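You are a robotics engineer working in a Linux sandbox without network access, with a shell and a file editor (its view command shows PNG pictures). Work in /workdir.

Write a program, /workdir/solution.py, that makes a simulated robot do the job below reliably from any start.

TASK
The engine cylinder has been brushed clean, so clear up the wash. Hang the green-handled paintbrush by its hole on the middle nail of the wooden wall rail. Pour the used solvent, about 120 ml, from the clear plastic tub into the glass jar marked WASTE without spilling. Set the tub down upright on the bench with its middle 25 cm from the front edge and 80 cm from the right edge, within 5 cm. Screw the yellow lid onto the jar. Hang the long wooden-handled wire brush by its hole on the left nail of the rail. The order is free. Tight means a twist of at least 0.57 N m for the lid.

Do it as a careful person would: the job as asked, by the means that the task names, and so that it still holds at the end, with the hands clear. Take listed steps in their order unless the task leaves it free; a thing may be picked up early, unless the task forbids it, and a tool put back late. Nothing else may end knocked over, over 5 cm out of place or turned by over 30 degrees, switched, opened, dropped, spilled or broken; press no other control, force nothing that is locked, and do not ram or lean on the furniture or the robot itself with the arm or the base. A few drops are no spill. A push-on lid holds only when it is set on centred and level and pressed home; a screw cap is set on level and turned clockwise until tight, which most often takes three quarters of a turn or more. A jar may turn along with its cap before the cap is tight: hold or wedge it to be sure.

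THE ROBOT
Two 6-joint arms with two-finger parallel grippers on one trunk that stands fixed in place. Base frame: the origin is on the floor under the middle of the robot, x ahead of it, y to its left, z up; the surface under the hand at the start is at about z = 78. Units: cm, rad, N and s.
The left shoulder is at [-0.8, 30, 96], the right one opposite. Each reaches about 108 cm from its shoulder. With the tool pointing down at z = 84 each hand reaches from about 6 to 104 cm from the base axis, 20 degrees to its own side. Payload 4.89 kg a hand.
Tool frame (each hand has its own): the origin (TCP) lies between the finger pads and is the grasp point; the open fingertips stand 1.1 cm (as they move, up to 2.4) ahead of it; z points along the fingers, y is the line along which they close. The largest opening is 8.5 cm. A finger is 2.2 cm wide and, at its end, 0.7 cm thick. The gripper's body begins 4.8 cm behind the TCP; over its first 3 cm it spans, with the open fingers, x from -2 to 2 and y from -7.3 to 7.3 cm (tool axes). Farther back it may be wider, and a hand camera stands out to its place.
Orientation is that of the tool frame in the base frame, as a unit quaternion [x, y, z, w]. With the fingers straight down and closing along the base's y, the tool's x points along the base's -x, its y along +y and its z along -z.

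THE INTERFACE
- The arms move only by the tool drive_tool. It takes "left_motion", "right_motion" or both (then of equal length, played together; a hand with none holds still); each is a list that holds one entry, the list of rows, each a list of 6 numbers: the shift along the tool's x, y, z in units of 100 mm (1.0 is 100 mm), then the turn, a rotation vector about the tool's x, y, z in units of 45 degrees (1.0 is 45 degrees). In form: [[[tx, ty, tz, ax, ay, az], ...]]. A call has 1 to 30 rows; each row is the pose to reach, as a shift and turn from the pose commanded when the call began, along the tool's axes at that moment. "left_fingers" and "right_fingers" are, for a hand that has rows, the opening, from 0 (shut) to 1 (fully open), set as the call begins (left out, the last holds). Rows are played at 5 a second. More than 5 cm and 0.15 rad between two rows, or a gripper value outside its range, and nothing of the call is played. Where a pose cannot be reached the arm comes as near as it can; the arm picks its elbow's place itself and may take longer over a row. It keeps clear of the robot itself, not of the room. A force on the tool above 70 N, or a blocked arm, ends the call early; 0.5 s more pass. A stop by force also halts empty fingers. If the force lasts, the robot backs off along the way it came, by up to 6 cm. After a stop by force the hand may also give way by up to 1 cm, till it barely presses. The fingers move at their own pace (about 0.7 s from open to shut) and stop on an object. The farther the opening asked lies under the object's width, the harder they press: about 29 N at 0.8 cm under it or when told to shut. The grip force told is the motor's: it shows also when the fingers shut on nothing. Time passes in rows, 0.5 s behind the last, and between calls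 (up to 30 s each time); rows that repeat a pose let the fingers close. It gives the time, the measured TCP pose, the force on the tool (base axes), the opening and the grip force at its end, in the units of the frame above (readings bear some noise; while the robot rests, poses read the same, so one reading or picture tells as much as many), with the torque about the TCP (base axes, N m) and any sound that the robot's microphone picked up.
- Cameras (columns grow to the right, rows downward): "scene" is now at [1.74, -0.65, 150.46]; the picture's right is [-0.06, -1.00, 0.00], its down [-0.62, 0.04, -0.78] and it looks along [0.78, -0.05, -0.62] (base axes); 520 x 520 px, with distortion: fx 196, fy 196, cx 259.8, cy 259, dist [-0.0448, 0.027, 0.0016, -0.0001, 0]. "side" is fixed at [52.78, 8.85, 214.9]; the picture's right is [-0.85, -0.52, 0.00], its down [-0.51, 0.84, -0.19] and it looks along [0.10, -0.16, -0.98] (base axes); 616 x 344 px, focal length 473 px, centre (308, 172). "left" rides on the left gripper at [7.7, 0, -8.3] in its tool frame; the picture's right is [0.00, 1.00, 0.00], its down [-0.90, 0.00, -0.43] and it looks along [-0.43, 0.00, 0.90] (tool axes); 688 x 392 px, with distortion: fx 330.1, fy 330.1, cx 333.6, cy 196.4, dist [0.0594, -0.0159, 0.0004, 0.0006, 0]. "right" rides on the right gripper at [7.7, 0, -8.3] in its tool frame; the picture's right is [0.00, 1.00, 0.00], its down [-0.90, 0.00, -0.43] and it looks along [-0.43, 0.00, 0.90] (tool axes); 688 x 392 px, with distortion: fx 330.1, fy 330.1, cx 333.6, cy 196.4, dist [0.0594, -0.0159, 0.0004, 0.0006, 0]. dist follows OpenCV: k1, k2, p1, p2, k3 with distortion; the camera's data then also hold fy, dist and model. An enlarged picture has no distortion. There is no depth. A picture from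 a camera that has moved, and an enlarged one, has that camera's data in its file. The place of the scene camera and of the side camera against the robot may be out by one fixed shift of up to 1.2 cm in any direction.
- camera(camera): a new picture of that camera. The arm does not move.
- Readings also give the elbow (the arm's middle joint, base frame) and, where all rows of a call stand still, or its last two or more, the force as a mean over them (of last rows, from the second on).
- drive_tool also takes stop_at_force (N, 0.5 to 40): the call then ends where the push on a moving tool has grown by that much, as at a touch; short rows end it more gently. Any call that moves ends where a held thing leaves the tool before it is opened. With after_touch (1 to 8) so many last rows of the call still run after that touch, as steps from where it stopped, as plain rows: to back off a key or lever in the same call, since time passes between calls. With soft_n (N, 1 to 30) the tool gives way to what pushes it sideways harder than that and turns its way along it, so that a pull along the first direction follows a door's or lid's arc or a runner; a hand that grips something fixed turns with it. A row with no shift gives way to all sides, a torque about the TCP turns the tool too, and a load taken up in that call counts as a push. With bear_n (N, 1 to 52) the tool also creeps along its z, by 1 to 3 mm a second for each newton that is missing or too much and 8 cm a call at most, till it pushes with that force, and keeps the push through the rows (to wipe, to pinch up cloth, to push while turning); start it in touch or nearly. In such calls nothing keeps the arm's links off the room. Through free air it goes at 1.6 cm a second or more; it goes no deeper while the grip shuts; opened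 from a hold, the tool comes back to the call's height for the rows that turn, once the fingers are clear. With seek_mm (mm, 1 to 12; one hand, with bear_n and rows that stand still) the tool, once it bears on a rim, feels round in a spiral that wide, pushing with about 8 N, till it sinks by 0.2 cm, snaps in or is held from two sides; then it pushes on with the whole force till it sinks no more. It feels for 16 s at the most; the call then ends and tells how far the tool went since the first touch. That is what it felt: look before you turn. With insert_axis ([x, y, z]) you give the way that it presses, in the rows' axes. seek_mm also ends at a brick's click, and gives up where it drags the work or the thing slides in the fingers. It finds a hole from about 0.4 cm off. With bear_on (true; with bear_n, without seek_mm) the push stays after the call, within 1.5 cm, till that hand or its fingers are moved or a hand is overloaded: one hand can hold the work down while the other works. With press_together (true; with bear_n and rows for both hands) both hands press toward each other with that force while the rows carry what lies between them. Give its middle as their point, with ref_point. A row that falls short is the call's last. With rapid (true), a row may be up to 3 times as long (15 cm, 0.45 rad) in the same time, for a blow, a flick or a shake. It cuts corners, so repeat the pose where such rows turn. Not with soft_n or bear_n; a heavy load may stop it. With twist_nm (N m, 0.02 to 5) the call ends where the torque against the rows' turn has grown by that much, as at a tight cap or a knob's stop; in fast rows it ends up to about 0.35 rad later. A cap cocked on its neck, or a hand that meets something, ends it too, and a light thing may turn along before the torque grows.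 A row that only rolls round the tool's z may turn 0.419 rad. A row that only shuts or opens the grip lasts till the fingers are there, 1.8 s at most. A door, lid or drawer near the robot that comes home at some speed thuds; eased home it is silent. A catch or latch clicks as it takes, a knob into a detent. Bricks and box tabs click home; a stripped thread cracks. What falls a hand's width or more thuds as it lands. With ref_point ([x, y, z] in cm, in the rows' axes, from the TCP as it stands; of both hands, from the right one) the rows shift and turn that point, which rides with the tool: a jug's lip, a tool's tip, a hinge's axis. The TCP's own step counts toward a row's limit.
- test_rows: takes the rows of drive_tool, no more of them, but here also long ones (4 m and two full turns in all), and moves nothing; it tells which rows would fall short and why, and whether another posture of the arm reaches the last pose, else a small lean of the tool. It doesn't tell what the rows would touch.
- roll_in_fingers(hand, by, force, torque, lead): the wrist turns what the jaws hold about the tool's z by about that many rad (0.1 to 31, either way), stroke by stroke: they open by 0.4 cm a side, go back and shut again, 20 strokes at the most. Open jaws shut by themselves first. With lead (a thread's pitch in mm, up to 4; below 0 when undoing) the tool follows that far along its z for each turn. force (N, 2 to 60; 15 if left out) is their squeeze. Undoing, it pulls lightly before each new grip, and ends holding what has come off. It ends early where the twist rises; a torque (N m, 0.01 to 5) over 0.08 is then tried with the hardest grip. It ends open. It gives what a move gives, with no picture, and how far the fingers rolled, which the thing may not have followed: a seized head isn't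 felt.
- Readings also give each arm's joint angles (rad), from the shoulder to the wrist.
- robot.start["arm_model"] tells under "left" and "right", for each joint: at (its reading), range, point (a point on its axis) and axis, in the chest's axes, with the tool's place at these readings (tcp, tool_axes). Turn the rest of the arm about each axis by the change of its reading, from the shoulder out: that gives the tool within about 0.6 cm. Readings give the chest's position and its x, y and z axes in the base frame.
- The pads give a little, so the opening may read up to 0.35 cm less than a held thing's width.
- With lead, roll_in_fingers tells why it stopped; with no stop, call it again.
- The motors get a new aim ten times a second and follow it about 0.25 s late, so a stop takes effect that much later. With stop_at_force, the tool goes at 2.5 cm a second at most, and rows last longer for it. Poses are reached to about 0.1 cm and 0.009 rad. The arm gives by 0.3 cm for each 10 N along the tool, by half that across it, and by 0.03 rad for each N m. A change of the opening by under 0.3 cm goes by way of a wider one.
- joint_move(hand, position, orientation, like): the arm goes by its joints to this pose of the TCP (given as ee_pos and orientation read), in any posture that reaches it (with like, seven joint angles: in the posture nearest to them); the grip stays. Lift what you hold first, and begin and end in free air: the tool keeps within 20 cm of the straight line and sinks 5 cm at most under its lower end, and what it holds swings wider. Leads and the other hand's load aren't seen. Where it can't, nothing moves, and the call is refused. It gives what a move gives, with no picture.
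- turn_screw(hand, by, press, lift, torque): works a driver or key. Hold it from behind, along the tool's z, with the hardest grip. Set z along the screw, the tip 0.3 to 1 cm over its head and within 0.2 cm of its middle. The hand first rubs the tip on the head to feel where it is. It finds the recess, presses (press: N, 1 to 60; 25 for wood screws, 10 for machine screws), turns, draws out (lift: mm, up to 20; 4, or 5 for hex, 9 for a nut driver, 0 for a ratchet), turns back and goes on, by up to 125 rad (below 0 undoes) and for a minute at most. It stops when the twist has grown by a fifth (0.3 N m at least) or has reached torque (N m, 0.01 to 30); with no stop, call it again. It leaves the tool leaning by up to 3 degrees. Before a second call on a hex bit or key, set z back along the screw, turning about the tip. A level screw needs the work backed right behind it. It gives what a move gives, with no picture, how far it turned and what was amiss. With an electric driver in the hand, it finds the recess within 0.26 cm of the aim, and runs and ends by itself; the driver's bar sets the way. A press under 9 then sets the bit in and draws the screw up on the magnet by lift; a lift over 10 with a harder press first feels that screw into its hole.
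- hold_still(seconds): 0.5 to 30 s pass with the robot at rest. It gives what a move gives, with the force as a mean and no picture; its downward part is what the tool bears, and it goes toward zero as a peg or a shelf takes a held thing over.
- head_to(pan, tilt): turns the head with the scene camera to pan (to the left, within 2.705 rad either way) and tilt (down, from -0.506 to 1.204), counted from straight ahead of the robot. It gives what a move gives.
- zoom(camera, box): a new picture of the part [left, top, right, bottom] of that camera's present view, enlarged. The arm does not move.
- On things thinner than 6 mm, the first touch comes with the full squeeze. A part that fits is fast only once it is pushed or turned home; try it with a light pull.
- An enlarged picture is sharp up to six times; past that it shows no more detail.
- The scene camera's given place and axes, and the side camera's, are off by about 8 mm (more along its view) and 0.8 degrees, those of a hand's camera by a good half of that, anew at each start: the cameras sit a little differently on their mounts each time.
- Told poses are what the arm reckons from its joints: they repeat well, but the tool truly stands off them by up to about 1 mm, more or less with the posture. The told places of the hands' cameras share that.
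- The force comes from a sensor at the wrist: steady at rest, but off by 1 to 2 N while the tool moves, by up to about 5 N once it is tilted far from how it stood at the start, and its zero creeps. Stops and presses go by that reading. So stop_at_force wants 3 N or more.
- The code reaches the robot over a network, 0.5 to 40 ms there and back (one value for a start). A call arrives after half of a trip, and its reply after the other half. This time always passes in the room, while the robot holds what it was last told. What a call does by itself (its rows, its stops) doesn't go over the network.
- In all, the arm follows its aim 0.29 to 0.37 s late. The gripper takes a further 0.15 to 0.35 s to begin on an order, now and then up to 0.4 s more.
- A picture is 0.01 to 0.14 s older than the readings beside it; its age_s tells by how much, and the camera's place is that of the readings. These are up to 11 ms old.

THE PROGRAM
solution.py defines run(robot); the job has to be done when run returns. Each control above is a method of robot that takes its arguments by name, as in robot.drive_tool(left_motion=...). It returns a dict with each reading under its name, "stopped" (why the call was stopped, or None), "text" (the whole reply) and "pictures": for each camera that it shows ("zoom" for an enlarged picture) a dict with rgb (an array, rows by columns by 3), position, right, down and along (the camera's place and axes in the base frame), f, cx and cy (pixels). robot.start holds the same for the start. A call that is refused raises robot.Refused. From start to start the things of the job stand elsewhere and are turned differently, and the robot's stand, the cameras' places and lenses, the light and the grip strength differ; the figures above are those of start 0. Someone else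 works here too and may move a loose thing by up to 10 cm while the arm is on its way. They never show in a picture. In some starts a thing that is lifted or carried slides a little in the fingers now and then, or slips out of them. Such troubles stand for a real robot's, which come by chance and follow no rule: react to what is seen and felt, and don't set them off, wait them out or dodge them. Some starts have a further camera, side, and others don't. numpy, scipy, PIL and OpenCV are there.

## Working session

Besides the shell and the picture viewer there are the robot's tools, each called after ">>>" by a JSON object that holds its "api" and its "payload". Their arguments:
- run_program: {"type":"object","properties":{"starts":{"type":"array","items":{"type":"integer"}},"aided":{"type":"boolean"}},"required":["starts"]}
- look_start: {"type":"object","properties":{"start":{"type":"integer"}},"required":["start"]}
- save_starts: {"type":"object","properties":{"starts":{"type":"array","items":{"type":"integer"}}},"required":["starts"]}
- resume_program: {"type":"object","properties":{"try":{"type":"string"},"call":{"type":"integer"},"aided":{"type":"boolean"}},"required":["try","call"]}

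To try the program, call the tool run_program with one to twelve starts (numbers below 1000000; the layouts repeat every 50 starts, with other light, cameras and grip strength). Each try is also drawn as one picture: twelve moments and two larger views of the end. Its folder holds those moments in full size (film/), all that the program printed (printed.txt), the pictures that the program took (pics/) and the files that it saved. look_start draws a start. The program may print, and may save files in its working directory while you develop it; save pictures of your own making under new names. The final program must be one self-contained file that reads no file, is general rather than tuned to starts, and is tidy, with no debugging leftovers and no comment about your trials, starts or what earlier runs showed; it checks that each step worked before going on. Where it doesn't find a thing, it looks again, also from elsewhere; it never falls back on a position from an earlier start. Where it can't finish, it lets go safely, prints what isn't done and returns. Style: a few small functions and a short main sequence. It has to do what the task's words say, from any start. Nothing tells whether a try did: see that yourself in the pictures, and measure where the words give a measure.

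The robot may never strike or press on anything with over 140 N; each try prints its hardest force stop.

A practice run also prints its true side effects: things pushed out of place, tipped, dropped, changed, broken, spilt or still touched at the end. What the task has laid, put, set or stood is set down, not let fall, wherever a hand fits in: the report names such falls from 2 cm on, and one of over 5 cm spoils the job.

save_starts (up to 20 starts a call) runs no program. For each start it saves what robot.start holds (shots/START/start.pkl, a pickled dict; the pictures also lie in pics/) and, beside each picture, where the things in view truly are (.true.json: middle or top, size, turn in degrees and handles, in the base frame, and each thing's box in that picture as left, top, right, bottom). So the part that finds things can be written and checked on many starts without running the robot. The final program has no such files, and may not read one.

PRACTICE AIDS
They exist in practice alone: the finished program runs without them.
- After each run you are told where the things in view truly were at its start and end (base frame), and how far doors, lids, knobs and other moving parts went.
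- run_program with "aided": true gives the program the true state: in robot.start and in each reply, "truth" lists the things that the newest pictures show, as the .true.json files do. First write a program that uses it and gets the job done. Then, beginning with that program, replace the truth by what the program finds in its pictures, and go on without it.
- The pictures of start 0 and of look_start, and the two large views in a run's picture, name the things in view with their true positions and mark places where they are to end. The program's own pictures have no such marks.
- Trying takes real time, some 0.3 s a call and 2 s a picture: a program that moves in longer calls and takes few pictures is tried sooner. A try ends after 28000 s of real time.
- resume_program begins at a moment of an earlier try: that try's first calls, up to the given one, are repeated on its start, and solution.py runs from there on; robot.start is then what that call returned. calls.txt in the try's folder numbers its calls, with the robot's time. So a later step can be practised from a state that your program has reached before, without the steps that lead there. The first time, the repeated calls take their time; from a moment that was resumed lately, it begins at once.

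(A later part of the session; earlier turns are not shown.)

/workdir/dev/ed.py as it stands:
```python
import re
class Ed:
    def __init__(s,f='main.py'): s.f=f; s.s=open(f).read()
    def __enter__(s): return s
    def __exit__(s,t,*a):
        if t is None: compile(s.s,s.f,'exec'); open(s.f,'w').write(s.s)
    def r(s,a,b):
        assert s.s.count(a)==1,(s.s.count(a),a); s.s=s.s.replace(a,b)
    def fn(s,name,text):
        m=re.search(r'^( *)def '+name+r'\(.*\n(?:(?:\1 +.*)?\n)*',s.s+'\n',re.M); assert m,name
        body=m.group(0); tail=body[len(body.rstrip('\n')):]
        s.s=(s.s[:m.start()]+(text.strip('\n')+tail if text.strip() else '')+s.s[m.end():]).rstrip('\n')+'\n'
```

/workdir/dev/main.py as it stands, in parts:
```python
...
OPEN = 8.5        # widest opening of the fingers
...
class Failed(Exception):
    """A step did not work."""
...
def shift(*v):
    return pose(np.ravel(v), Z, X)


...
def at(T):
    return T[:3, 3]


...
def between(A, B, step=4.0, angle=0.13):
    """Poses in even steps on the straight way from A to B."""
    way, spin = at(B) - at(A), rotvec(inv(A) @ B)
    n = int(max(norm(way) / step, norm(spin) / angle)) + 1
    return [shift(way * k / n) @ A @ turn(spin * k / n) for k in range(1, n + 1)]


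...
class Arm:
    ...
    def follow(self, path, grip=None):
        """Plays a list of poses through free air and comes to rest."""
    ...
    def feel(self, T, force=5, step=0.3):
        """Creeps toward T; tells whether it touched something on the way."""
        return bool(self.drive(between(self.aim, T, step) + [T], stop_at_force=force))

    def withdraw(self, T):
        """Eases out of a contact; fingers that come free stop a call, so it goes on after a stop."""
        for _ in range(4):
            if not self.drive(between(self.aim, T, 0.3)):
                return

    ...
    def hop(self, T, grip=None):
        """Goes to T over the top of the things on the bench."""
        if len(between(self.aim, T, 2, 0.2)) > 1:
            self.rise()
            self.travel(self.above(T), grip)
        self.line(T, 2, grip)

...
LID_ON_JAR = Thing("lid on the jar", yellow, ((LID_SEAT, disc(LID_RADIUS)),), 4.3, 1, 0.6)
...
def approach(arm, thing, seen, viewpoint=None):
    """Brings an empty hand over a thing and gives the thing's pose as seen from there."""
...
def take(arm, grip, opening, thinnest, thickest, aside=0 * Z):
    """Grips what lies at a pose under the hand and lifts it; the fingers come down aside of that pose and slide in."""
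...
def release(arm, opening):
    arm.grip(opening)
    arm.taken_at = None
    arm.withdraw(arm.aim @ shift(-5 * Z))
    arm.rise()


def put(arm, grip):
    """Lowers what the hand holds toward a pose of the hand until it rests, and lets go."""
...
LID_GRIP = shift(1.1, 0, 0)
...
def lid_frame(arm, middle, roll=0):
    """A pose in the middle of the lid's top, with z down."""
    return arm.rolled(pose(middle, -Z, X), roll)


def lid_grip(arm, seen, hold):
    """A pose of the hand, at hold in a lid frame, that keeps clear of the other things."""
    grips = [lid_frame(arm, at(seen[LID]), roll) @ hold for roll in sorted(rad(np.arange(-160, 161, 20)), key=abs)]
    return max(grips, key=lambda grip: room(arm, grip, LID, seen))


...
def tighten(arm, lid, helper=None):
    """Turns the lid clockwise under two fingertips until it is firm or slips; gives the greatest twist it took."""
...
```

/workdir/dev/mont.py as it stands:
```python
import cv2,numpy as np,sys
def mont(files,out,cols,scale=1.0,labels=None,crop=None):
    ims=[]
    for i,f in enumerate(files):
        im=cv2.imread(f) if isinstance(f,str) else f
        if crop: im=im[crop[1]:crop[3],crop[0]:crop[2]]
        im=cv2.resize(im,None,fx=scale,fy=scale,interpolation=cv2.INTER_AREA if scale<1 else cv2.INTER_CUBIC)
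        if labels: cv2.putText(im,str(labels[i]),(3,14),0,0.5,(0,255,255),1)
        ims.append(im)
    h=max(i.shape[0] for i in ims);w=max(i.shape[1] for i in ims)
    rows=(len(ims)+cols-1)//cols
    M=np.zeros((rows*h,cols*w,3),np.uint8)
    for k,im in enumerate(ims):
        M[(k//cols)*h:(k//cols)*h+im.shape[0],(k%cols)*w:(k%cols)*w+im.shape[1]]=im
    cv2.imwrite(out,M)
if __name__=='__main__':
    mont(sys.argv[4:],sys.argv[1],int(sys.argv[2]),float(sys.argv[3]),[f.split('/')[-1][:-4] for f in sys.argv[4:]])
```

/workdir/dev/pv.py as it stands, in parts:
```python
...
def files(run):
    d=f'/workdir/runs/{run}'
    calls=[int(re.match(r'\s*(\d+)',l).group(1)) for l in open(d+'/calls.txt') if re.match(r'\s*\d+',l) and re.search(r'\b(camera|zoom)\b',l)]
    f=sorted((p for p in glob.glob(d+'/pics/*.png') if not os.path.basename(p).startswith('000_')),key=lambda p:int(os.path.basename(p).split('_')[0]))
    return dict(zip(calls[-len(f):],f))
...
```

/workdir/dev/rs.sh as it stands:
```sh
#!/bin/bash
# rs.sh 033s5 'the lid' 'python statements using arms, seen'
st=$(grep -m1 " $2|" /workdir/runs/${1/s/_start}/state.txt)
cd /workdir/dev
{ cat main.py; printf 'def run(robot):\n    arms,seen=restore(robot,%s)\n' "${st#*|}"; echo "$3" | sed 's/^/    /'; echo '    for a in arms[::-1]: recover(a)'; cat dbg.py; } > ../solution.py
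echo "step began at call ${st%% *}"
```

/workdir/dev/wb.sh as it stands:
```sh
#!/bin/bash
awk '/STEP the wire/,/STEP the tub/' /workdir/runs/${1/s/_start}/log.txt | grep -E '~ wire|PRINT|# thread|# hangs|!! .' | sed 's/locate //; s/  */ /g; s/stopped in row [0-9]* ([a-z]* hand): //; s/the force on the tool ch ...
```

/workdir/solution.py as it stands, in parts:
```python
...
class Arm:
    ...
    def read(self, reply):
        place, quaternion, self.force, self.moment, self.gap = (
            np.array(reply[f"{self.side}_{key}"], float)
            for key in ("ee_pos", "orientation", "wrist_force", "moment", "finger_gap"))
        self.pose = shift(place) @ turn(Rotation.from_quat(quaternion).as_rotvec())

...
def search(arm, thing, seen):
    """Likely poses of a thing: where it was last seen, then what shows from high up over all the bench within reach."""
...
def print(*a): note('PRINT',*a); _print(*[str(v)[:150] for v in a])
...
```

View /workdir/runs/052_start195/film.png

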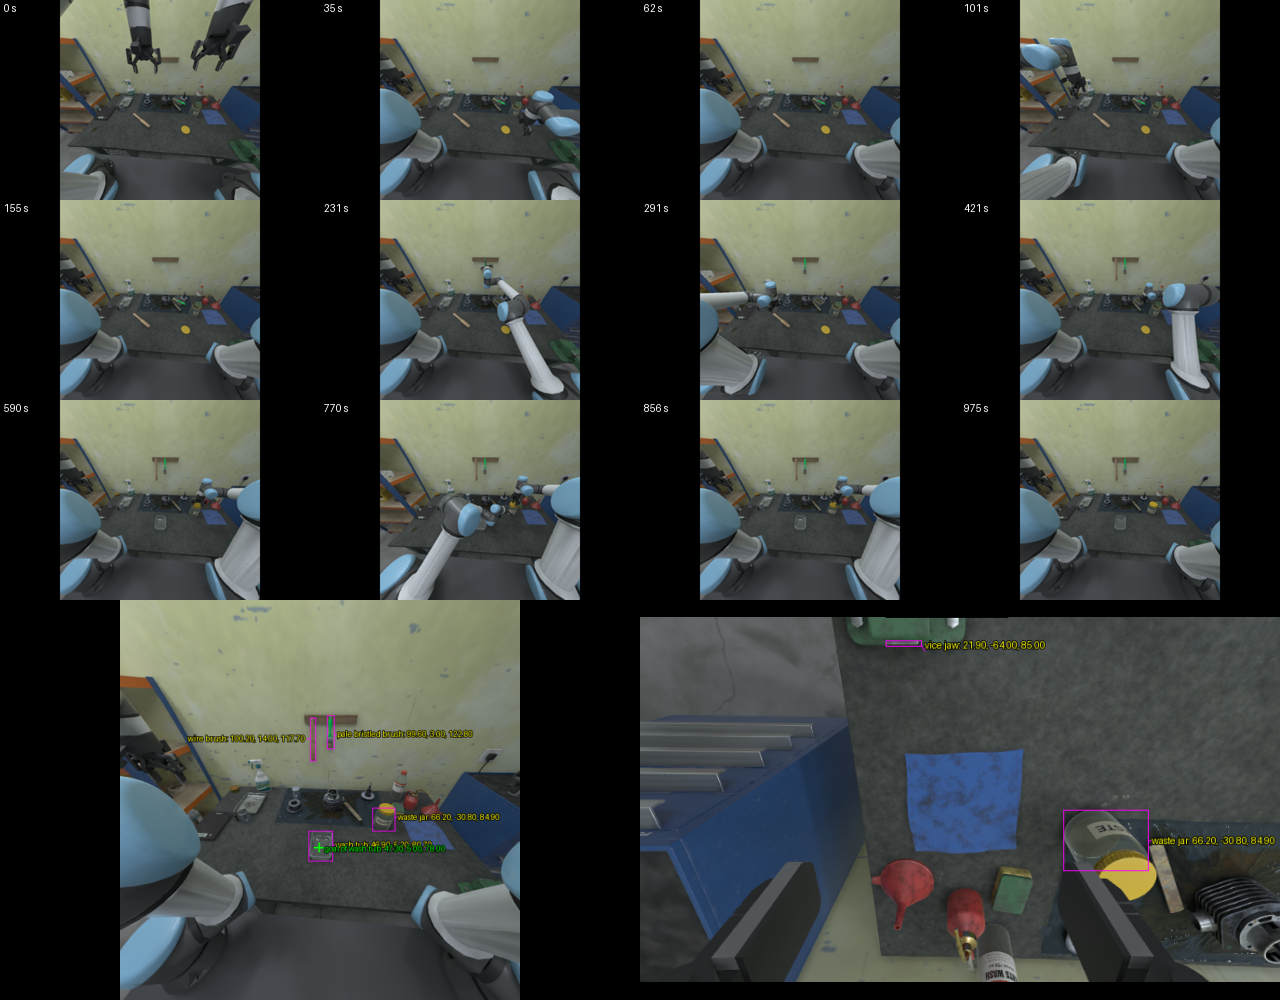

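```bash
cd /workdir/dev; awk -F'[][]' '$2>=232&&$2<=292' ../runs/052_start195/log.txt | sed 's/  */ /g; s/,//g; s/ t [0-9.]*//; s/stopped in row.*force on the tool changed.*/touch/' | cut -c1-190; ls ../runs/052_start195/pics | grep png | tail -16 | tr '\n' ' '
```

```text
[232] # upside_down 0.95
[233] . r 8 [28.81 -22.13 86.37] F [-0.1 0.2 0.4] Mz -0.02 gap 8.51 0.10
[234] . r 17 [28.83 -22.14 79.37] F [-0.6 0.1 0.6] Mz 0.00 gap 8.51 0.10
[235] . r 12 [30.23 -21.82 79.37] F [-0.8 -0.3 -0.1] Mz -0.02 gap 8.51 0.10
[236] . r 4 [30.23 -21.82 79.41] F [-0.9 0.2 1.1] Mz -0.02 gap 8.48 30.80
[237] . r 9 [30.23 -21.77 82.42] F [-0.4 0.4 0.0] Mz -0.05 gap 8.48 30.50
[238] . r 13 [30.13 -21.81 103.93] F [-0.1 0.2 -0.2] Mz -0.03 gap 8.48 30.80
[239] . r 21 [68.87 -33.81 104.02] F [-0.1 0.5 0.1] Mz -0.03 gap 8.38 30.70
[240] . r 3 [68.85 -33.82 103.4] F [-0.3 0.1 0.7] Mz -0.01 gap 8.38 31.10
[241] locate jar 13 c 0.81 ok [ 64.06 -33.5 90.4 ] err 
[242] # set_lid -0.28 
[243] . r 10 [62.69 -33.3 94.61] F [0.2 0.2 0.3] Mz -0.02 gap 8.38 30.70
[244] . r 28 [62.68 -33.31 93.22] F [-0.1 0.2 1.0] Mz -0.03 gap 8.38 31.00 !! touch
[245] . r 3 [62.88 -33.2 92.33] F [-0.4 1.3 0.5] Mz -0.02 gap 8.38 30.80 !! the right tool went since the first touch: [0.17 0.1 -0.85] stopped in row 3 (right hand): it sank and bears again
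[246] . r 4 [62.88 -33.19 92.31] F [-0.5 1.0 -0.6] Mz -0.03 gap 8.51 0.10
[247] . r 4 [61.71 -33.16 92.3] F [-0.1 0.3 0.0] Mz -0.03 gap 8.51 0.10
[248] . r 4 [61.71 -33.16 92.3] F [0.0 -0.1 0.1] Mz -0.03 gap 8.51 0.00
[249] . r 17 [61.69 -33.12 97.38] F [-0.2 0.6 -0.7] Mz -0.04 gap 8.51 0.10
[250] . r 6 [61.75 -33.05 104.07] F [-0.5 0.0 0.2] Mz -0.02 gap 8.51 0.10
[251] . r 8 [61.43 -32.97 111.96] F [0.1 0.2 -0.1] Mz -0.04 gap 8.51 0.10
[252] . r 3 [61.26 -33.08 111.94] F [0.2 0.1 0.4] Mz -0.02 gap 8.51 0.10
[253] locate lid on the jar 13 c 0.77 ok [ 64.06 -32.76 92.4 ] err 
[254] . r 30 [63.87 -32.76 104.22] F [-0.2 -0.1 0.2] Mz -0.01 gap 5.50 0.10
[255] . r 7 [63.96 -32.84 103.98] F [-0.4 -0.3 0.4] Mz -0.05 gap 5.50 0.00
[256] . r 7 [63.94 -32.85 95.84] F [-0.4 0.6 0.5] Mz -0.02 gap 5.50 0.10
[257] . r 18 [63.94 -32.81 95.22] F [-0.8 0.3 2.0] Mz -0.02 gap 5.50 0.10 !! touch
[258] . r 4 [64.04 -32.81 95.03] F [0.4 1.3 11.8] Mz -0.02 gap 5.70 4.60
[259] . r 3 [64.1 -32.68 94.97] F [2.2 4.5 22.3] Mz -0.06 gap 5.70 8.50
[260] . r 2 [64.12 -32.67 94.92] F [2.2 4.5 23.1] Mz -0.07 gap 5.76 10.30
[261] . r 1 [64.22 -32.56 94.82] F [2.7 6.1 25.5] Mz -0.06 gap 5.89 12.70
[262] . r 1 [64.25 -32.51 94.82] F [2.8 6.3 26.0] Mz -0.07 gap 5.79 13.00
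[263] . r 1 [64.27 -32.45 94.74] F [4.5 6.7 27.5] Mz -0.10 gap 5.89 15.20
[264] . r 1 [64.28 -32.67 94.38] F [2.2 -1.8 23.4] Mz -0.03 gap 5.82 8.80
[265] . r 1 [64.21 -32.76 94.28] F [-2.5 -3.8 25.8] Mz -0.02 gap 5.92 10.60
[266] . r 1 [64.14 -32.9 94.16] F [-3.3 -5.7 27.1] Mz 0.00 gap 6.05 12.90
[267] . r 2 [64.06 -32.84 93.63] F [-2.9 -3.3 15.0] Mz 0.02 gap 5.89 7.80
[268] . r 2 [64.1 -32.79 93.11] F [-2.1 -2.2 12.3] Mz 0.03 gap 6.05 5.90
[269] . r 3 [64.07 -32.83 92.66] F [-1.9 -2.2 11.6] Mz 0.04 gap 6.53 5.20
[270] . r 3 [64.08 -32.83 92.19] F [-1.8 -1.0 11.9] Mz 0.01 gap 7.04 2.40
[271] . r 3 [64.07 -32.84 92.04] F [-1.5 -1.9 17.1] Mz -0.01 gap 7.33 1.80
[272] . r 2 [64.05 -32.88 91.57] F [-2.0 -1.8 13.1] Mz -0.01 gap 8.32 1.20
[273] . r 3 [64.04 -32.91 91.32] F [-2.2 -1.1 18.4] Mz 0.02 gap 8.77 1.80
[274] . r 2 [64.05 -32.89 91.29] F [-3.8 -1.3 25.1] Mz 0.02 gap 8.77 2.20
[275] . r 1 [64.07 -32.88 91.28] F [-4.6 -1.7 28.2] Mz 0.04 gap 8.77 2.70
[276] . r 2 [64.07 -32.83 91.26] F [-1.5 1.8 27.2] Mz 0.22 gap 8.77 2.20
[277] . r 4 [64.09 -32.81 91.22] F [-4.9 0.4 40.9] Mz 0.14 gap 8.77 2.20
[278] . r 3 [64.1 -32.8 91.2] F [-5.4 -0.3 51.3] Mz 0.13 gap 8.80 2.40
[279] . r 2 [64.11 -32.81 91.19] F [-6.6 -0.7 53.5] Mz 0.14 gap 8.80 2.20
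[280] . r 1 [64.11 -32.81 91.17] F [-5.4 -0.8 56.9] Mz 0.14 gap 8.80 2.20
[281] . r 2 [64.11 -32.77 91.16] F [-5.4 0.1 57.7] Mz 0.40 gap 8.80 2.40
[282] . r 2 [64.13 -32.75 91.17] F [-5.2 2.6 55.0] Mz 0.35 gap 8.80 2.30
[283] . r 1 [64.14 -32.73 91.12] F [-6.1 -0.3 59.1] Mz 0.22 gap 8.80 1.90
[284] . r 2 [64.15 -32.73 91.11] F [-5.2 2.6 57.2] Mz 0.33 gap 8.80 2.30
[285] . r 2 [64.16 -32.73 91.11] F [-2.8 2.9 56.7] Mz 0.35 gap 8.80 1.80
[286] . r 2 [64.15 -32.72 91.11] F [-3.1 1.1 56.9] Mz 0.43 gap 8.80 2.00
[287] . r 2 [64.17 -32.72 91.05] F [-2.7 3.1 56.5] Mz 0.37 gap 8.80 2.60
[288] . r 25 [63.97 -32.8 94.22] F [-0.4 0.4 4.4] Mz -0.01 gap 5.60 1.00 !! stopped in row 21 (right hand): the held thing left the tool; the commanded pose is now the measured one
[289] . r 6 [64.04 -32.79 95.73] F [-0.2 0.6 -0.5] Mz -0.03 gap 5.50 0.10
[290] . r 4 [64.04 -32.79 95.73] F [-0.6 0.8 -0.4] Mz -0.02 gap 8.51 0.00
[290] # tighten 0.64 [0. 0.04 0.24 0.42 0.37 0.35 0.37 0.45 0.39]
[291] . r 7 [64.1 -32.67 103.81] F [-0.2 0.0 -0.4] Mz -0.02 gap 8.51 0.00
[292] . r 30 [61.1 -32.57 112.03] F [0.1 0.0 -0.5] Mz -0.04 gap 8.51 0.00
247_right.png 249_right.png 250_right.png 263_right.png 266_right.png 270_right.png 274_right.png 275_right.png 284_right.png 285_right.png 297_right.png 340_right.png 343_right.png 400_right.png 402_right.png 452_right.png 
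```

```bash
cd /workdir/dev; cat pv.py; grep -n -E 'camera|zoom' ../runs/052_start195/calls.txt | tail -12; for d in ../runs/052_* ../runs/048_*; do echo -n "${d##*start} "; grep -A4 '# set_lid' $d/log.txt | grep -E 'set_lid|touch|changed' | sed 's/.*set_lid//; s/.* t [0-9.]* \[[^ ]* [^ ]* \([0-9.]*\)\].*gap \([0-9.]*\).*/ \1 g\2/' | tr '\n' ' '; awk '/locate lid on the jar/{p=1} p&&/force on the tool changed/{print "| meet",$9; exit}' $d/log.txt | tr '\n' ' '; grep -E 'locate jar' $d/log.txt | tail -1 | sed 's/.*ok//; s/90.4.*//' | tr '\n' ' ';  grep -m1 -E 'locate lid on' $d/log.txt | sed 's/.* c //; s/92.4.*//'; done
```

```text
import sys,glob,re,json,cv2,numpy as np,os
from mont import mont
def files(run):
    d=f'/workdir/runs/{run}'
    calls=[int(re.match(r'\s*(\d+)',l).group(1)) for l in open(d+'/calls.txt') if re.match(r'\s*\d+',l) and re.search(r'\b(camera|zoom)\b',l)]
    f=sorted((p for p in glob.glob(d+'/pics/*.png') if not os.path.basename(p).startswith('000_')),key=lambda p:int(os.path.basename(p).split('_')[0]))
    return dict(zip(calls[-len(f):],f))
def pic(run,call,cast=np.ones(3),err=np.eye(4)):
    from main import Picture
    f=files(run)[call]; d=json.load(open(f[:-3]+'json')); d['rgb']=cv2.imread(f)[...,::-1]
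    return Picture({k:(np.array(v) if isinstance(v,list) else v) for k,v in d.items()},err,cast)
if __name__=='__main__':
    if os.path.exists('/tmp/a.png'): os.remove('/tmp/a.png')
    F=[];N=[]
    for a in sys.argv[3:]:
        r,c=a.split(':'); r=r.replace('s','_start'); m=files(r)
        for k in c.split(','):
            for j in ([j for j in m if int(k.split('-')[0])<=j<=int(k.split('-')[1])] if '-' in k else [int(k)]): F.append(m[j]); N.append(f'{a.split(":")[0]}:{j}')
    mont(F,'/tmp/a.png',int(sys.argv[1]),float(sys.argv[2]),N)
224:224 548.8 s camera
228:228 555.3 s camera
231:231 560.6 s camera
232:232 560.7 s camera
241:241 584.1 s camera
242:242 584.2 s camera
253:253 609.9 s camera
294:294 680.1 s camera
297:297 683.2 s camera
351:351 799.2 s camera
353:353 800.5 s camera
401:401 877.2 s camera
186  -0.28   92.42 g8.45 | meet 94.44]  [ 55.  -25.    0.82 ok [ 54.83 -25.03  
187  -0.10   92.37 g8.44 | meet 94.39]  [ 54.88 -24.75   0.81 ok [ 54.69 -24.84  
188  -0.05   92.36 g8.44 | meet 94.45]  [ 60.   -32.75   0.84 ok [ 59.54 -32.67  
189  -0.05   92.33 g8.36 | meet 94.39]  [ 63.31 -33.38   0.83 ok [ 63.19 -33.4   
190  -0.23   92.4 g8.45 | meet 94.42]  [ 59.12 -43.75   0.83 ok [ 58.93 -43.8   
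191  -0.03   93.26 g8.50  92.4 g8.50 | meet 94.43]  [ 52.56 -46.94   0.86 ok [ 52.39 -46.97  
192  -0.05   92.43 g8.44 | meet 94.41]  [ 64.06 -40.19   0.83 ok [ 64.08 -40.18  
193  -0.10   92.34 g8.43 | meet 94.44]  [ 55.94 -28.12   0.83 ok [ 55.76 -28.08  
194  -0.05   92.34 g8.47 | meet 94.34]  [ 59.56 -26.38   0.86 ok [ 58.97 -26.27  
195  -0.28   93.22 g8.38  92.33 g8.38 | meet 95.22]  [ 64.06 -33.5    0.77 ok [ 64.06 -32.76  
196  -0.12   92.39 g8.48 | meet 94.44]  [ 63.19 -38.31   0.84 ok [ 63.16 -38.29  
199  -0.07   92.35 g8.37 | meet 94.42]  [ 57.25 -36.62   0.82 ok [ 57.06 -36.54  
174  -0.15   92.39 g8.48 | meet 94.41]  [ 64.56 -38.88   0.84 ok [ 64.41 -38.72  
175  -0.23   92.41 g8.39 | meet 94.41]  [ 55.75 -42.12   0.82 ok [ 55.47 -41.85  
176  -0.07   92.38 g8.37 | meet 94.42]  [ 63.5  -28.12   0.82 ok [ 63.36 -28.05  
177  -0.20   92.43 g8.40 | meet 94.41]  [ 54.62 -31.31   0.84 ok [ 54.56 -31.34  
178  -0.15   92.42 g8.49 | meet 94.4]  [ 66.44 -46.06   0.78 ok [ 66.27 -45.99  
179  -0.12   92.35 g8.44 | meet 94.36]  [ 58.75 -17.56   0.83 ok [ 58.38 -17.79  
180  -0.03   93.25 g8.44  92.43 g8.44 | meet 94.37]  [ 59.25 -21.31   0.83 ok [ 59.13 -21.25  
181  -0.17   93.1 g8.44  92.36 g8.44 | meet 94.42]  [ 53.81 -19.88   0.87 ok [ 53.07 -19.56  
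182  -0.17   92.39 g8.40 | meet 94.36]  [ 51.12 -37.88   0.83 ok [ 50.97 -37.8   
183  -0.07   92.4 g8.48 | meet 94.44]  [ 62.25 -41.62   0.82 ok [ 62.14 -41.54  
184  0.03   93.26 g8.44  92.38 g8.44 | meet 94.43]  [ 64.94 -43.38   0.77 ok [ 64.84 -43.19  
185  -0.12   92.59 g8.40 | meet 94.44]  [ 57.75 -34.     0.83 ok [ 57.7 -34.   
```

```bash
cd /workdir/dev; python3 pv.py 2 1 052s195:242,253,294,351
```

```text
(no output)
```

View /tmp/a.png

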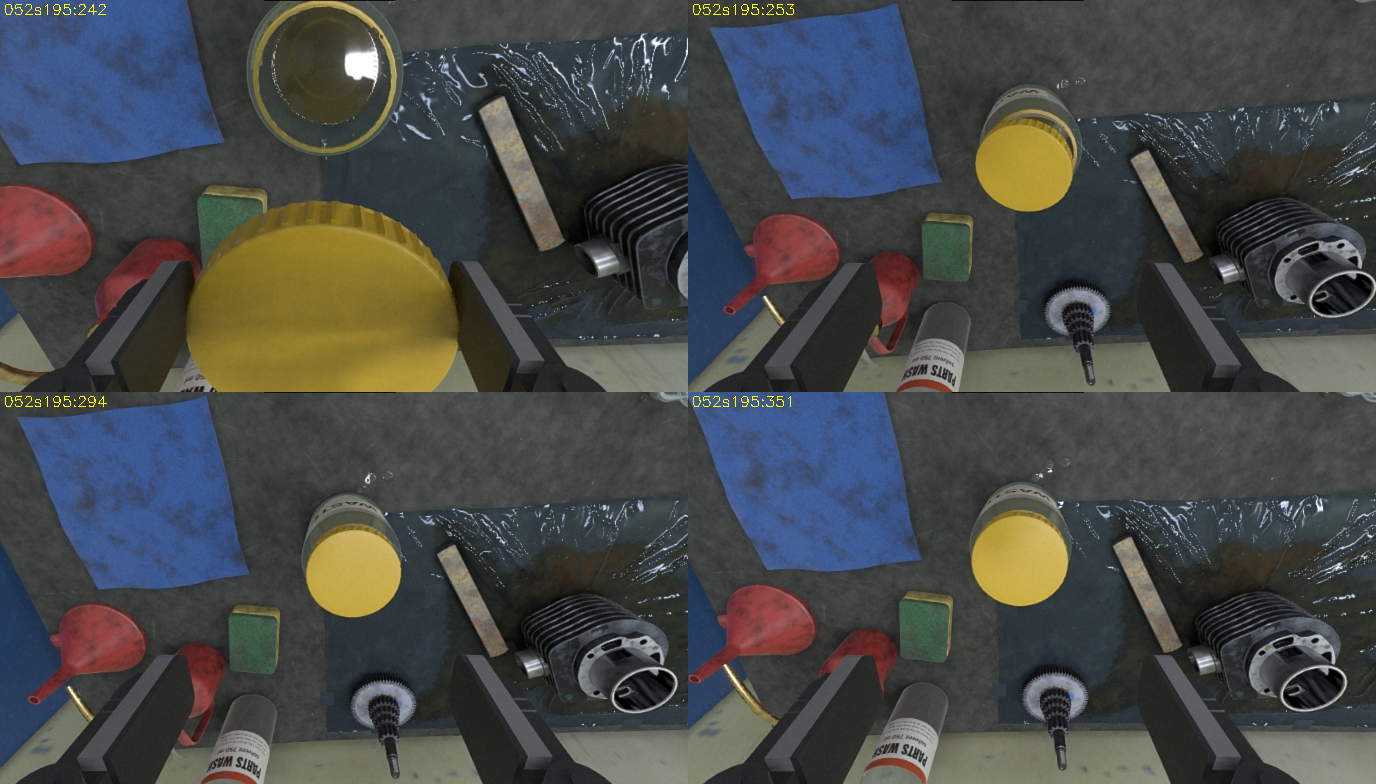

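```bash
cd /workdir/dev; for d in ../runs/04[1258]_* ../runs/052_*; do grep -B3 'went since' $d/log.txt | grep -E 'set_lid|went since' | sed 's/.*set_lid//; s/.* t \([0-9.]*\) .*first touch: /t\1 /; s/stopped in row . (right hand)//' | tr '\n' ' ' | sed "s/^/${d##*start} /; s/$/\n/" | cut -c1-150;  grep -B1 'went since' $d/log.txt | head -1 | sed 's/.* t \([0-9.]*\) \(.*\) F.*/     before t\1 \2/'; done; python3 pv.py 3 0.6 052s195:160,242 052s191:$(grep '# set_lid' ../runs/052_start191/log.txt | sed 's/^\[\([0-9]*\).*/\1/') 052s186:$(grep '# set_lid' ../runs/052_start186/log.txt | sed 's/^\[\([0-9]*\).*/\1/') 052s190:$(grep '# set_lid' ../runs/052_start190/log.txt | sed 's/^\[\([0-9]*\).*/\1/') 048s181:$(grep '# set_lid' ../runs/048_start181/log.txt | sed 's/^\[\([0-9]*\).*/\1/')
```

```text
122 t520.80 [0.0, -0.01, -0.84] : it sank and bears again, or is held from two sides; the commanded pose is now the measured one 
[216] ~ lid [67.4, -4.2, 91.7] -75.00 0 ('inhand', array([-1.19, -0.08,  0.74]))
128 t522.30 [0.31, 0.19, -0.82] : it sank and bears again, or is held from two sides; the commanded pose is now the measured one 
[213] ~ lid [66.7, -46.0, 91.7] -105.00 0 ('inhand', array([-1.16,  0.07,  0.66]))
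141 t530.90 [0.01, 0.48, 0.02] 
[218] ~ lid [52.6, -46.3, 91.7] -108.00 0 ('inhand', array([-1.36,  0.04,  0.69]))
152  -0.15  t1079.80 [0.41, 0.38, 0.12] 
     before t1061.50 [54.52, -24.95, 93.08]
157  -0.15  t515.10 [0.02, 0.08, -0.82] : it sank and bears again, or is held from two sides; the commanded pose is now the measured one 
     before t511.00 [50.46, -42.69, 93.25]
158  -0.20  t503.30 [0.12, 0.02, -0.79] : it sank and bears again, or is held from two sides; the commanded pose is now the measured one 
     before t499.40 [55.74, -32.54, 93.22]
153  -0.20  t1119.80 [0.2, 0.09, -0.81] : it sank and bears again, or is held from two sides; the commanded pose is now the measured one 
     before t1110.90 [50.31, -27.05, 93.22]
168  0.15  t1461.90 [0.1, -0.09, -0.88] : it sank and bears again, or is held from two sides; the commanded pose is now the measured one 
     before t1457.90 [59.93, -35.39, 93.23]
180  -0.03  t603.30 [0.05, -0.06, -0.8] : it sank and bears again, or is held from two sides; the commanded pose is now the measured one 
     before t599.90 [58.14, -21.43, 93.25]
181  -0.17  t562.10 [-0.31, 0.4, 0.0] 
     before t543.40 [52.55, -20.07, 93.1]
184  0.03  t966.50 [-0.15, 0.1, -0.84] : it sank and bears again, or is held from two sides; the commanded pose is now the measured one 
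     before t961.80 [63.95, -43.05, 93.26]
191  -0.03  t524.70 [-0.01, -0.06, -0.84] : it sank and bears again, or is held from two sides; the commanded pose is now the measured one 
     before t520.60 [51.48, -46.54, 93.26]
195  -0.28  t595.80 [0.17, 0.1, -0.85] : it sank and bears again, or is held from two sides; the commanded pose is now the measured one 
     before t590.40 [62.68, -33.31, 93.22]
```

View /tmp/a.png

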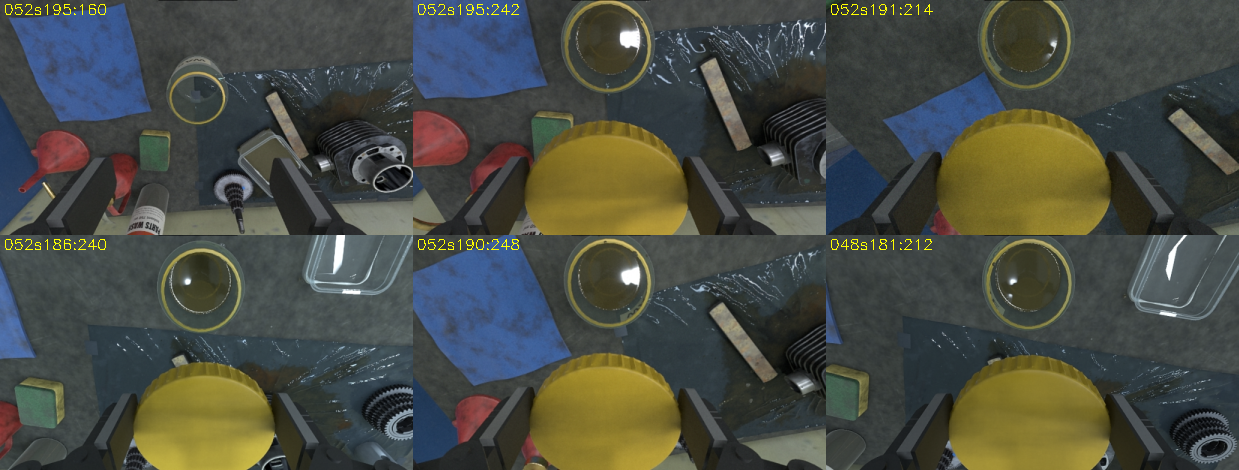

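```bash
cd /workdir/dev; cat > /tmp/x.py <<'E'
def run(robot):
    def show(tag):
        r=robot.camera(camera='right'); r2=robot.camera(camera='scene')
        T={t['name']:t for t in r['truth']+r2['truth']}
        print(tag,[(n,T[n].get('centre'),T[n].get('tilt')) for n in ('lid','waste jar') if n in T])
    show('245')
    robot.drive_tool(right_motion=[[[0]*6]*4],right_fingers=1.0); show('open')
    robot.drive_tool(right_motion=[[[0.03*k,0,0,0,0,0] for k in range(1,5)]]); show('back')
    robot.drive_tool(right_motion=[[[0,0,-0.03*k,0,0,0] for k in range(1,17)]]); show('up')
E
cp /tmp/x.py ../solution.py; python3 - <<'E'
from pv import files
import cv2,re,numpy as np,glob
ims=[]
for d in sorted(glob.glob('../runs/052_*')):
    r=d.split('/')[-1]
    c=int(re.search(r'\[(\d+)\] locate lid on',open(d+'/log.txt').read()).group(1))
    im=cv2.imread(files(r)[c])[0:220,220:480].copy(); cv2.putText(im,r[-3:],(3,15),0,0.5,(0,255,255)); ims.append(im)
cv2.imwrite('/tmp/a.png',np.vstack([np.hstack(ims[i:i+4]) for i in (0,4,8)]))
E
```

```text
(no output)
```

>>> {"api": "resume_program", "payload": {"try": "052_start195", "call": 245, "aided": true}}

```text
start 195: the program ran to its end; ended at 603 s after 11 calls; force stops 0; side effects: none; picture: runs/053_start195/film.png
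truly, at the start (base frame, cm): pale bristled brush middle [79.3, -17.4, 84.1], turned 54.0 degrees; middle nail top [99.5, 3.0, 130.4], turned -90.0 degrees; wash tub middle [84.7, -17.8, 80.7], turned -144.0 degrees; waste jar middle [64.1, -33.5, 84.9], turned -65.0 degrees; wash bench top [62.3, 5.0, 78.0], turned -90.0 degrees; wire brush middle [49.2, 26.6, 80.0], turned -125.0 degrees; left nail top [99.5, 14.0, 130.4], turned -90.0 degrees
truly, at the end (base frame, cm): pale bristled brush middle [99.6, 3.0, 122.8], turned -166.0 degrees; middle nail top [99.5, 3.0, 130.4], turned -90.0 degrees; wash tub middle [46.9, 5.2, 80.7], turned 180.0 degrees; waste jar middle [64.0, -33.2, 84.9], turned -59.0 degrees; wash bench top [62.3, 5.0, 78.0], turned -90.0 degrees; wire brush middle [100.2, 14.0, 117.7], turned -179.0 degrees; left nail top [99.5, 14.0, 130.4], turned -90.0 degrees; lid middle [64.0, -33.2, 91.7], turned -98.0 degrees; sponge middle [80.0, -45.0, 79.6]; rag middle [60.7, -55.2, 78.3], its own corners [[49.7, -45.2, 78.3], [50.5, -65.6, 78.3], [71.1, -64.8, 78.3], [70.3, -44.4, 78.4]], 100% lying open; rusty flat bar middle [76.8, -14.0, 78.5], turned -152.0 degrees; empty oil can middle [82.0, -55.0, 87.3], turned 10.0 degrees; gear axle middle [93.3, -26.8, 84.8], turned -90.0 degrees; lid middle [95.0, -48.0, 99.3], turned -105.0 degrees; cluster gear middle [93.3, -26.8, 82.3], turned -90.0 degrees; solvent bottle middle [95.0, -48.0, 88.9], turned -105.0 degrees
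truly, parts that move: parts scale tare button slides from 0 (shut) to 2 (open) mm: -0 at the start, -0 to -0 on the way, -0 at the end; vice jaw slides from 0 (shut) to 80 (open) mm: 0 at the start, 0 to 0 on the way, 0 at the end; vice screw bar turns from 0 (shut) to 200 (open) degrees: 0 at the start, 0 to 0 on the way, 0 at the end
245 [('lid', [95.0, -48.0, 99.3], 0), ('waste jar', [64.3, -33.2, 84.9], 0)]
open [('lid', [95.0, -48.0, 99.3], 0), ('waste jar', [64.3, -33.2, 84.9], 0)]
back [('lid', [95.0, -48.0, 99.3], 0), ('waste jar', [64.0, -33.2, 84.9], 0)]
up [('lid', [95.0, -48.0, 99.3], 0), ('waste jar', [64.0, -33.2, 84.9], 0)]
```

View /tmp/a.png

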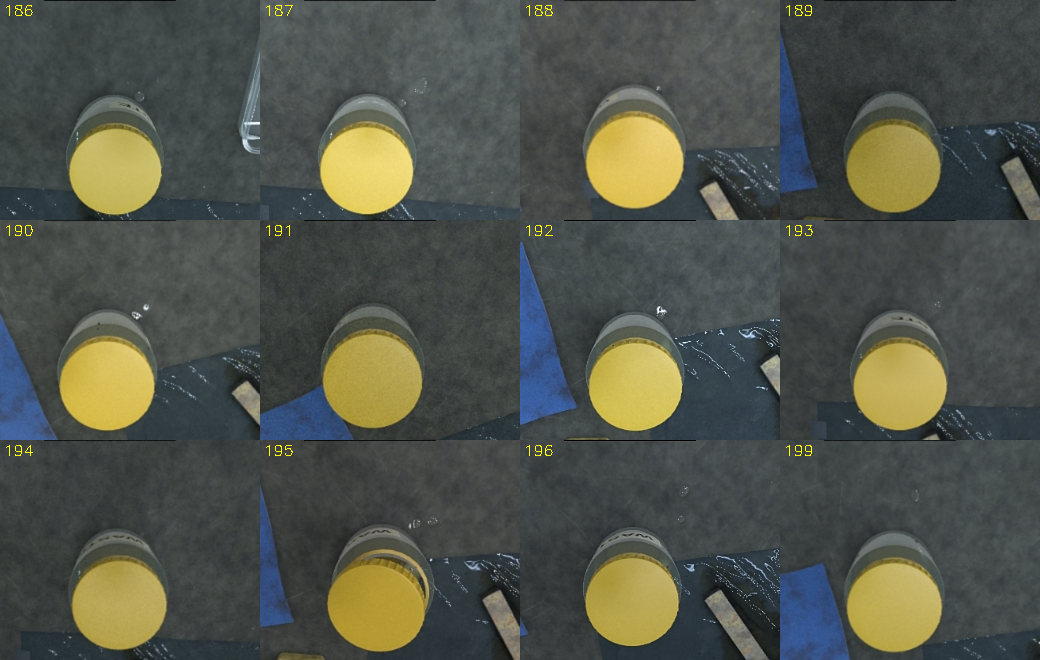

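```bash
cd /workdir/dev; cat > /tmp/x.py <<'E'
def run(robot):
    def show(tag):
        r=robot.camera(camera='right')
        print(tag,[t for t in r['truth'] if t['name']=='waste jar' or t['name']=='lid' and t['size'][0]>7] if tag=='257' else [(t['name'],t['centre'],t.get('tilt')) for t in r['truth'] if t['name']=='waste jar' or t['name']=='lid' and t['size'][0]>7])
    show('257')
    for k in range(2):
        r=robot.drive_tool(right_motion=[[[0]*6]*3],bear_n=4,seek_mm=8); print(r['t'],r['right_ee_pos'],r['stopped']); show('seek')
        if r['right_ee_pos'][2]<94.6: break
E
cp /tmp/x.py ../solution.py
```

```text
(no output)
```

>>> {"api": "resume_program", "payload": {"try": "052_start195", "call": 257, "aided": true}}

```text
start 195: the program ran to its end; ended at 658 s after 5 calls; force stops 0; side effects: waste jar/cap is still touched; picture: runs/054_start195/film.png
truly, at the start (base frame, cm): pale bristled brush middle [79.3, -17.4, 84.1], turned 54.0 degrees; middle nail top [99.5, 3.0, 130.4], turned -90.0 degrees; wash tub middle [84.7, -17.8, 80.7], turned -144.0 degrees; waste jar middle [64.1, -33.5, 84.9], turned -65.0 degrees; wash bench top [62.3, 5.0, 78.0], turned -90.0 degrees; wire brush middle [49.2, 26.6, 80.0], turned -125.0 degrees; left nail top [99.5, 14.0, 130.4], turned -90.0 degrees
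truly, at the end (base frame, cm): pale bristled brush middle [99.6, 3.0, 122.8], turned -166.0 degrees; middle nail top [99.5, 3.0, 130.4], turned -90.0 degrees; wash tub middle [46.9, 5.2, 80.7], turned 180.0 degrees; waste jar middle [64.0, -31.6, 85.0], turned -60.0 degrees; wash bench top [62.3, 5.0, 78.0], turned -90.0 degrees; wire brush middle [100.2, 14.0, 117.7], turned -179.0 degrees; left nail top [99.5, 14.0, 130.4], turned -90.0 degrees; lid middle [64.2, -32.6, 92.6], turned -96.0 degrees; sponge middle [80.0, -45.0, 79.6]; rusty flat bar middle [76.8, -14.0, 78.5], turned -152.0 degrees; rag middle [60.7, -55.2, 78.3], its own corners [[49.7, -45.2, 78.3], [50.5, -65.6, 78.3], [71.1, -64.8, 78.3], [70.3, -44.4, 78.4]], 100% lying open; gear axle middle [93.3, -26.8, 84.8], turned -90.0 degrees; empty oil can middle [82.0, -55.0, 87.3], turned 10.0 degrees; cluster gear middle [93.3, -26.8, 82.3], turned -90.0 degrees; lid middle [95.0, -48.0, 99.3], turned -105.0 degrees; solvent bottle middle [95.0, -48.0, 88.9], turned -105.0 degrees
truly, parts that move: parts scale tare button slides from 0 (shut) to 2 (open) mm: -0 at the start, -0 to -0 on the way, -0 at the end
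257 [{'name': 'waste jar', 'centre': [63.7, -32.1, 84.9], 'size': [10.0, 10.0, 13.8], 'yaw': -60.0, 'tilt': 0, 'foot_top_z': [78.0, 91.8]}, {'name': 'lid', 'centre': [64.1, -32.8, 92.5], 'size': [8.6, 8.5, 1.5], 'yaw': -94.0, 'tilt': 0, 'foot_top_z': [91.7, 93.3]}]
640.8 [63.69, -32.33, 95.21] None
seek [('waste jar', [63.8, -31.6, 85.0], 1), ('lid', [64.0, -32.3, 92.6], 1)]
657.7 [63.59, -32.69, 95.26] None
seek [('waste jar', [64.0, -31.6, 85.0], 2), ('lid', [64.2, -32.6, 92.6], 3)]
```

```bash
cd /workdir/dev; cat > /tmp/x.py <<'E'
def run(robot):
    def show(tag):
        r=robot.camera(camera='right')
        print(tag,[(t['name'],t['centre'],t.get('tilt')) for t in r['truth'] if t['name']=='waste jar' or t['name']=='lid' and t['size'][0]>7])
    show('248')
    for k in range(4):
        r=robot.drive_tool(right_motion=[[[0,0,-0.03*k,0,0,0] for k in range(1,4)]]); print(r['right_ee_pos'],r['right_wrist_force'],r['stopped']); show('up')
E
cp /tmp/x.py ../solution.py; grep -E '^\[24[678]\]' ../runs/052_start195/log.txt; for d in ../runs/052_*; do awk '/# set_lid/{p=1} p&&/gap 8.5/{n++; if(n<=4) printf "%s ", $4} END{print ""}' $d/log.txt; done | sort | uniq -c
```

```text
[246]   . r 4 t 597.30 [62.88, -33.19, 92.31] F [-0.5, 1.0, -0.6] Mz -0.03 gap 8.51 0.10
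[247]   . r 4 t 598.80 [61.71, -33.16, 92.3] F [-0.1, 0.3, 0.0] Mz -0.03 gap 8.51 0.10
[248]   . r 4 t 600.30 [61.71, -33.16, 92.3] F [0.0, -0.1, 0.1] Mz -0.03 gap 8.51 0.00
      1 10 28 3 4 
      6 4 4 4 17 
      5 4 5 4 17 
```

>>> {"api": "resume_program", "payload": {"try": "052_start195", "call": 248, "aided": true}}

```text
start 195: the program ran to its end; ended at 606 s after 9 calls; force stops 0; side effects: none; picture: runs/055_start195/film.png
truly, at the start (base frame, cm): pale bristled brush middle [79.3, -17.4, 84.1], turned 54.0 degrees; middle nail top [99.5, 3.0, 130.4], turned -90.0 degrees; wash tub middle [84.7, -17.8, 80.7], turned -144.0 degrees; waste jar middle [64.1, -33.5, 84.9], turned -65.0 degrees; wash bench top [62.3, 5.0, 78.0], turned -90.0 degrees; wire brush middle [49.2, 26.6, 80.0], turned -125.0 degrees; left nail top [99.5, 14.0, 130.4], turned -90.0 degrees
truly, at the end (base frame, cm): pale bristled brush middle [99.6, 3.0, 122.8], turned -166.0 degrees; middle nail top [99.5, 3.0, 130.4], turned -90.0 degrees; wash tub middle [46.9, 5.2, 80.7], turned 180.0 degrees; waste jar middle [63.9, -33.1, 84.9], turned -60.0 degrees; wash bench top [62.3, 5.0, 78.0], turned -90.0 degrees; wire brush middle [100.2, 14.0, 117.7], turned -179.0 degrees; left nail top [99.5, 14.0, 130.4], turned -90.0 degrees; lid middle [63.9, -33.1, 91.7], turned -98.0 degrees; sponge middle [80.0, -45.0, 79.6]; rag middle [60.7, -55.2, 78.3], its own corners [[49.7, -45.2, 78.3], [50.5, -65.6, 78.3], [71.1, -64.8, 78.3], [70.3, -44.4, 78.4]], 100% lying open; rusty flat bar middle [76.8, -14.0, 78.5], turned -152.0 degrees; empty oil can middle [82.0, -55.0, 87.3], turned 10.0 degrees; gear axle middle [93.3, -26.8, 84.8], turned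 -90.0 degrees; cluster gear middle [93.3, -26.8, 82.3], turned -90.0 degrees; lid middle [95.0, -48.0, 99.3], turned -105.0 degrees; solvent bottle middle [95.0, -48.0, 88.9], turned -105.0 degrees
248 [('waste jar', [64.0, -33.2, 84.9], 0), ('lid', [64.0, -33.2, 91.7], 0)]
[61.69, -33.12, 93.25] [-0.6, 0.9, -0.6] None
up [('waste jar', [64.0, -33.1, 84.9], 0), ('lid', [64.0, -33.1, 91.7], 0)]
[61.67, -33.14, 94.12] [-0.1, 0.1, -0.6] None
up [('waste jar', [63.9, -33.1, 84.9], 0), ('lid', [63.9, -33.1, 91.7], 0)]
[61.68, -33.14, 95.11] [-0.4, 0.5, -0.6] None
up [('waste jar', [63.9, -33.1, 84.9], 0), ('lid', [63.9, -33.1, 91.7], 0)]
[61.7, -33.14, 95.94] [0.0, 0.2, -0.5] None
up [('waste jar', [63.9, -33.1, 84.9], 0), ('lid', [63.9, -33.1, 91.7], 0)]
```

```bash
cd /workdir/dev; cat > /tmp/x.py <<'E'
def run(robot):
    r=robot.camera(camera='right')
    print([(t['name'],t['centre'],t.get('tilt')) for t in r['truth'] if t['name']=='waste jar' or t['name']=='lid' and t['size'][0]>7])
E
cp /tmp/x.py ../solution.py
```

```text
(no output)
```

>>> {"api": "resume_program", "payload": {"try": "052_start195", "call": 249, "aided": true}}

```text
start 195: the program ran to its end; ended at 604 s after 1 calls; force stops 0; side effects: none; picture: runs/056_start195/film.png
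truly, at the start (base frame, cm): pale bristled brush middle [79.3, -17.4, 84.1], turned 54.0 degrees; middle nail top [99.5, 3.0, 130.4], turned -90.0 degrees; wash tub middle [84.7, -17.8, 80.7], turned -144.0 degrees; waste jar middle [64.1, -33.5, 84.9], turned -65.0 degrees; wash bench top [62.3, 5.0, 78.0], turned -90.0 degrees; wire brush middle [49.2, 26.6, 80.0], turned -125.0 degrees; left nail top [99.5, 14.0, 130.4], turned -90.0 degrees
truly, at the end (base frame, cm): pale bristled brush middle [99.6, 3.0, 122.8], turned -166.0 degrees; middle nail top [99.5, 3.0, 130.4], turned -90.0 degrees; wash tub middle [46.9, 5.2, 80.7], turned 180.0 degrees; waste jar middle [63.7, -32.1, 84.9], turned -59.0 degrees; wash bench top [62.3, 5.0, 78.0], turned -90.0 degrees; wire brush middle [100.2, 14.0, 117.7], turned -179.0 degrees; left nail top [99.5, 14.0, 130.4], turned -90.0 degrees; lid middle [64.1, -32.8, 92.1], turned -95.0 degrees; sponge middle [80.0, -45.0, 79.6]; rag middle [60.7, -55.2, 78.3], its own corners [[49.7, -45.2, 78.3], [50.5, -65.6, 78.3], [71.1, -64.8, 78.3], [70.3, -44.4, 78.4]], 100% lying open; rusty flat bar middle [76.8, -14.0, 78.5], turned -152.0 degrees; empty oil can middle [82.0, -55.0, 87.3], turned 10.0 degrees; gear axle middle [93.3, -26.8, 84.8], turned -90.0 degrees; lid middle [95.0, -48.0, 99.3], turned -105.0 degrees; cluster gear middle [93.3, -26.8, 82.3], turned -90.0 degrees; solvent bottle middle [95.0, -48.0, 88.9], turned -105.0 degrees
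[('waste jar', [63.7, -32.1, 84.9], 0), ('lid', [64.1, -32.8, 92.1], 13)]
```

```bash
cd /workdir/dev; python3 - <<'E'
from ed import Ed
with Ed() as e:
    e.r('''    arm.withdraw(arm.aim @ shift(1.2 * X))
    release(arm, OPEN)
''','''    arm.withdraw(arm.aim @ shift(2.8 * X))
    release(arm, OPEN)


def check_seat(arm, seen, lid):
    """Feels whether the lid is down over the neck; one that rides on the rim is laid back on the bench."""
    arm.hop(shift(3.5 * Z) @ lid, 5.5)
    rides_high = arm.feel(shift(2.35 * Z) @ lid, 5, 0.15)
    arm.withdraw(shift(3.5 * Z) @ lid)
    if rides_high:
        grip = lid_frame(arm, at(lid)) @ LID_GRIP
        take(arm, grip, OPEN, 7.5, 8.7, 1.4 * grip[:3, 0])
        put(arm, lid_grip(arm, seen, LID_GRIP))
        raise Failed("it sat askew on the neck")
''')
    e.r('''    lid = approach(right, LID_ON_JAR, seen)
    twist = tighten(right, lid_frame(right, at(lid), -2.9))
''','''    lid = lid_frame(right, at(approach(right, LID_ON_JAR, seen)), -2.9)
    check_seat(right, seen, lid)
    twist = tighten(right, lid)
''')
    e.r('''    arm.follow(between(arm.aim, back[0], 1) + back)
''','''    arm.follow(between(arm.aim, back[0], 1) + back + back[-1:] * DRIP_ROWS)
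''')
    e.r('''FULL_TILT = 90
''','''FULL_TILT = 90                                                  # degrees
DRIP_ROWS = 60                                                  # at rest over the jar, for the last drops to fall
''')
E
./rs.sh 052s195 'the lid' "seen[LID_ON_JAR]=shift(64,-33,92.4); seen[LID]=shift(31.25,-21.5,79.4); attempt('the lid',close_jar,arms,seen)"
```

```text
step began at call 200
```

>>> {"api": "resume_program", "payload": {"try": "052_start195", "call": 249, "aided": true}}

```text
start 195: the program ran to its end; ended at 849 s after 133 calls; force stops 0; side effects: none; picture: runs/057_start195/film.png
truly, at the start (base frame, cm): pale bristled brush middle [79.3, -17.4, 84.1], turned 54.0 degrees; middle nail top [99.5, 3.0, 130.4], turned -90.0 degrees; wash tub middle [84.7, -17.8, 80.7], turned -144.0 degrees; waste jar middle [64.1, -33.5, 84.9], turned -65.0 degrees; wash bench top [62.3, 5.0, 78.0], turned -90.0 degrees; wire brush middle [49.2, 26.6, 80.0], turned -125.0 degrees; left nail top [99.5, 14.0, 130.4], turned -90.0 degrees
truly, at the end (base frame, cm): pale bristled brush middle [99.6, 3.0, 122.8], turned -166.0 degrees; middle nail top [99.5, 3.0, 130.4], turned -90.0 degrees; wash tub middle [46.9, 5.2, 80.7], turned 180.0 degrees; waste jar middle [64.4, -31.9, 84.9], turned -78.0 degrees; wash bench top [62.3, 5.0, 78.0], turned -90.0 degrees; wire brush middle [100.2, 14.0, 117.7], turned -179.0 degrees; left nail top [99.5, 14.0, 130.4], turned -90.0 degrees; vice jaw middle [21.9, -64.0, 85.0], slid to 0.0 (shut 0.0, open 8.0); parts scale tare button middle [49.9, 69.5, 79.9], slid to -0.0 (shut 0.0, open 0.2)
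truly, parts that move: parts scale tare button slides from 0 (shut) to 2 (open) mm: -0 at the start, -0 to -0 on the way, -0 at the end; vice jaw slides from 0 (shut) to 80 (open) mm: 0 at the start, 0 to 0 on the way, 0 at the end; vice screw bar turns from 0 (shut) to 200 (open) degrees: 0 at the start, 0 to 0 on the way, 0 at the end
Trouble with the lid: it sat askew on the neck
```

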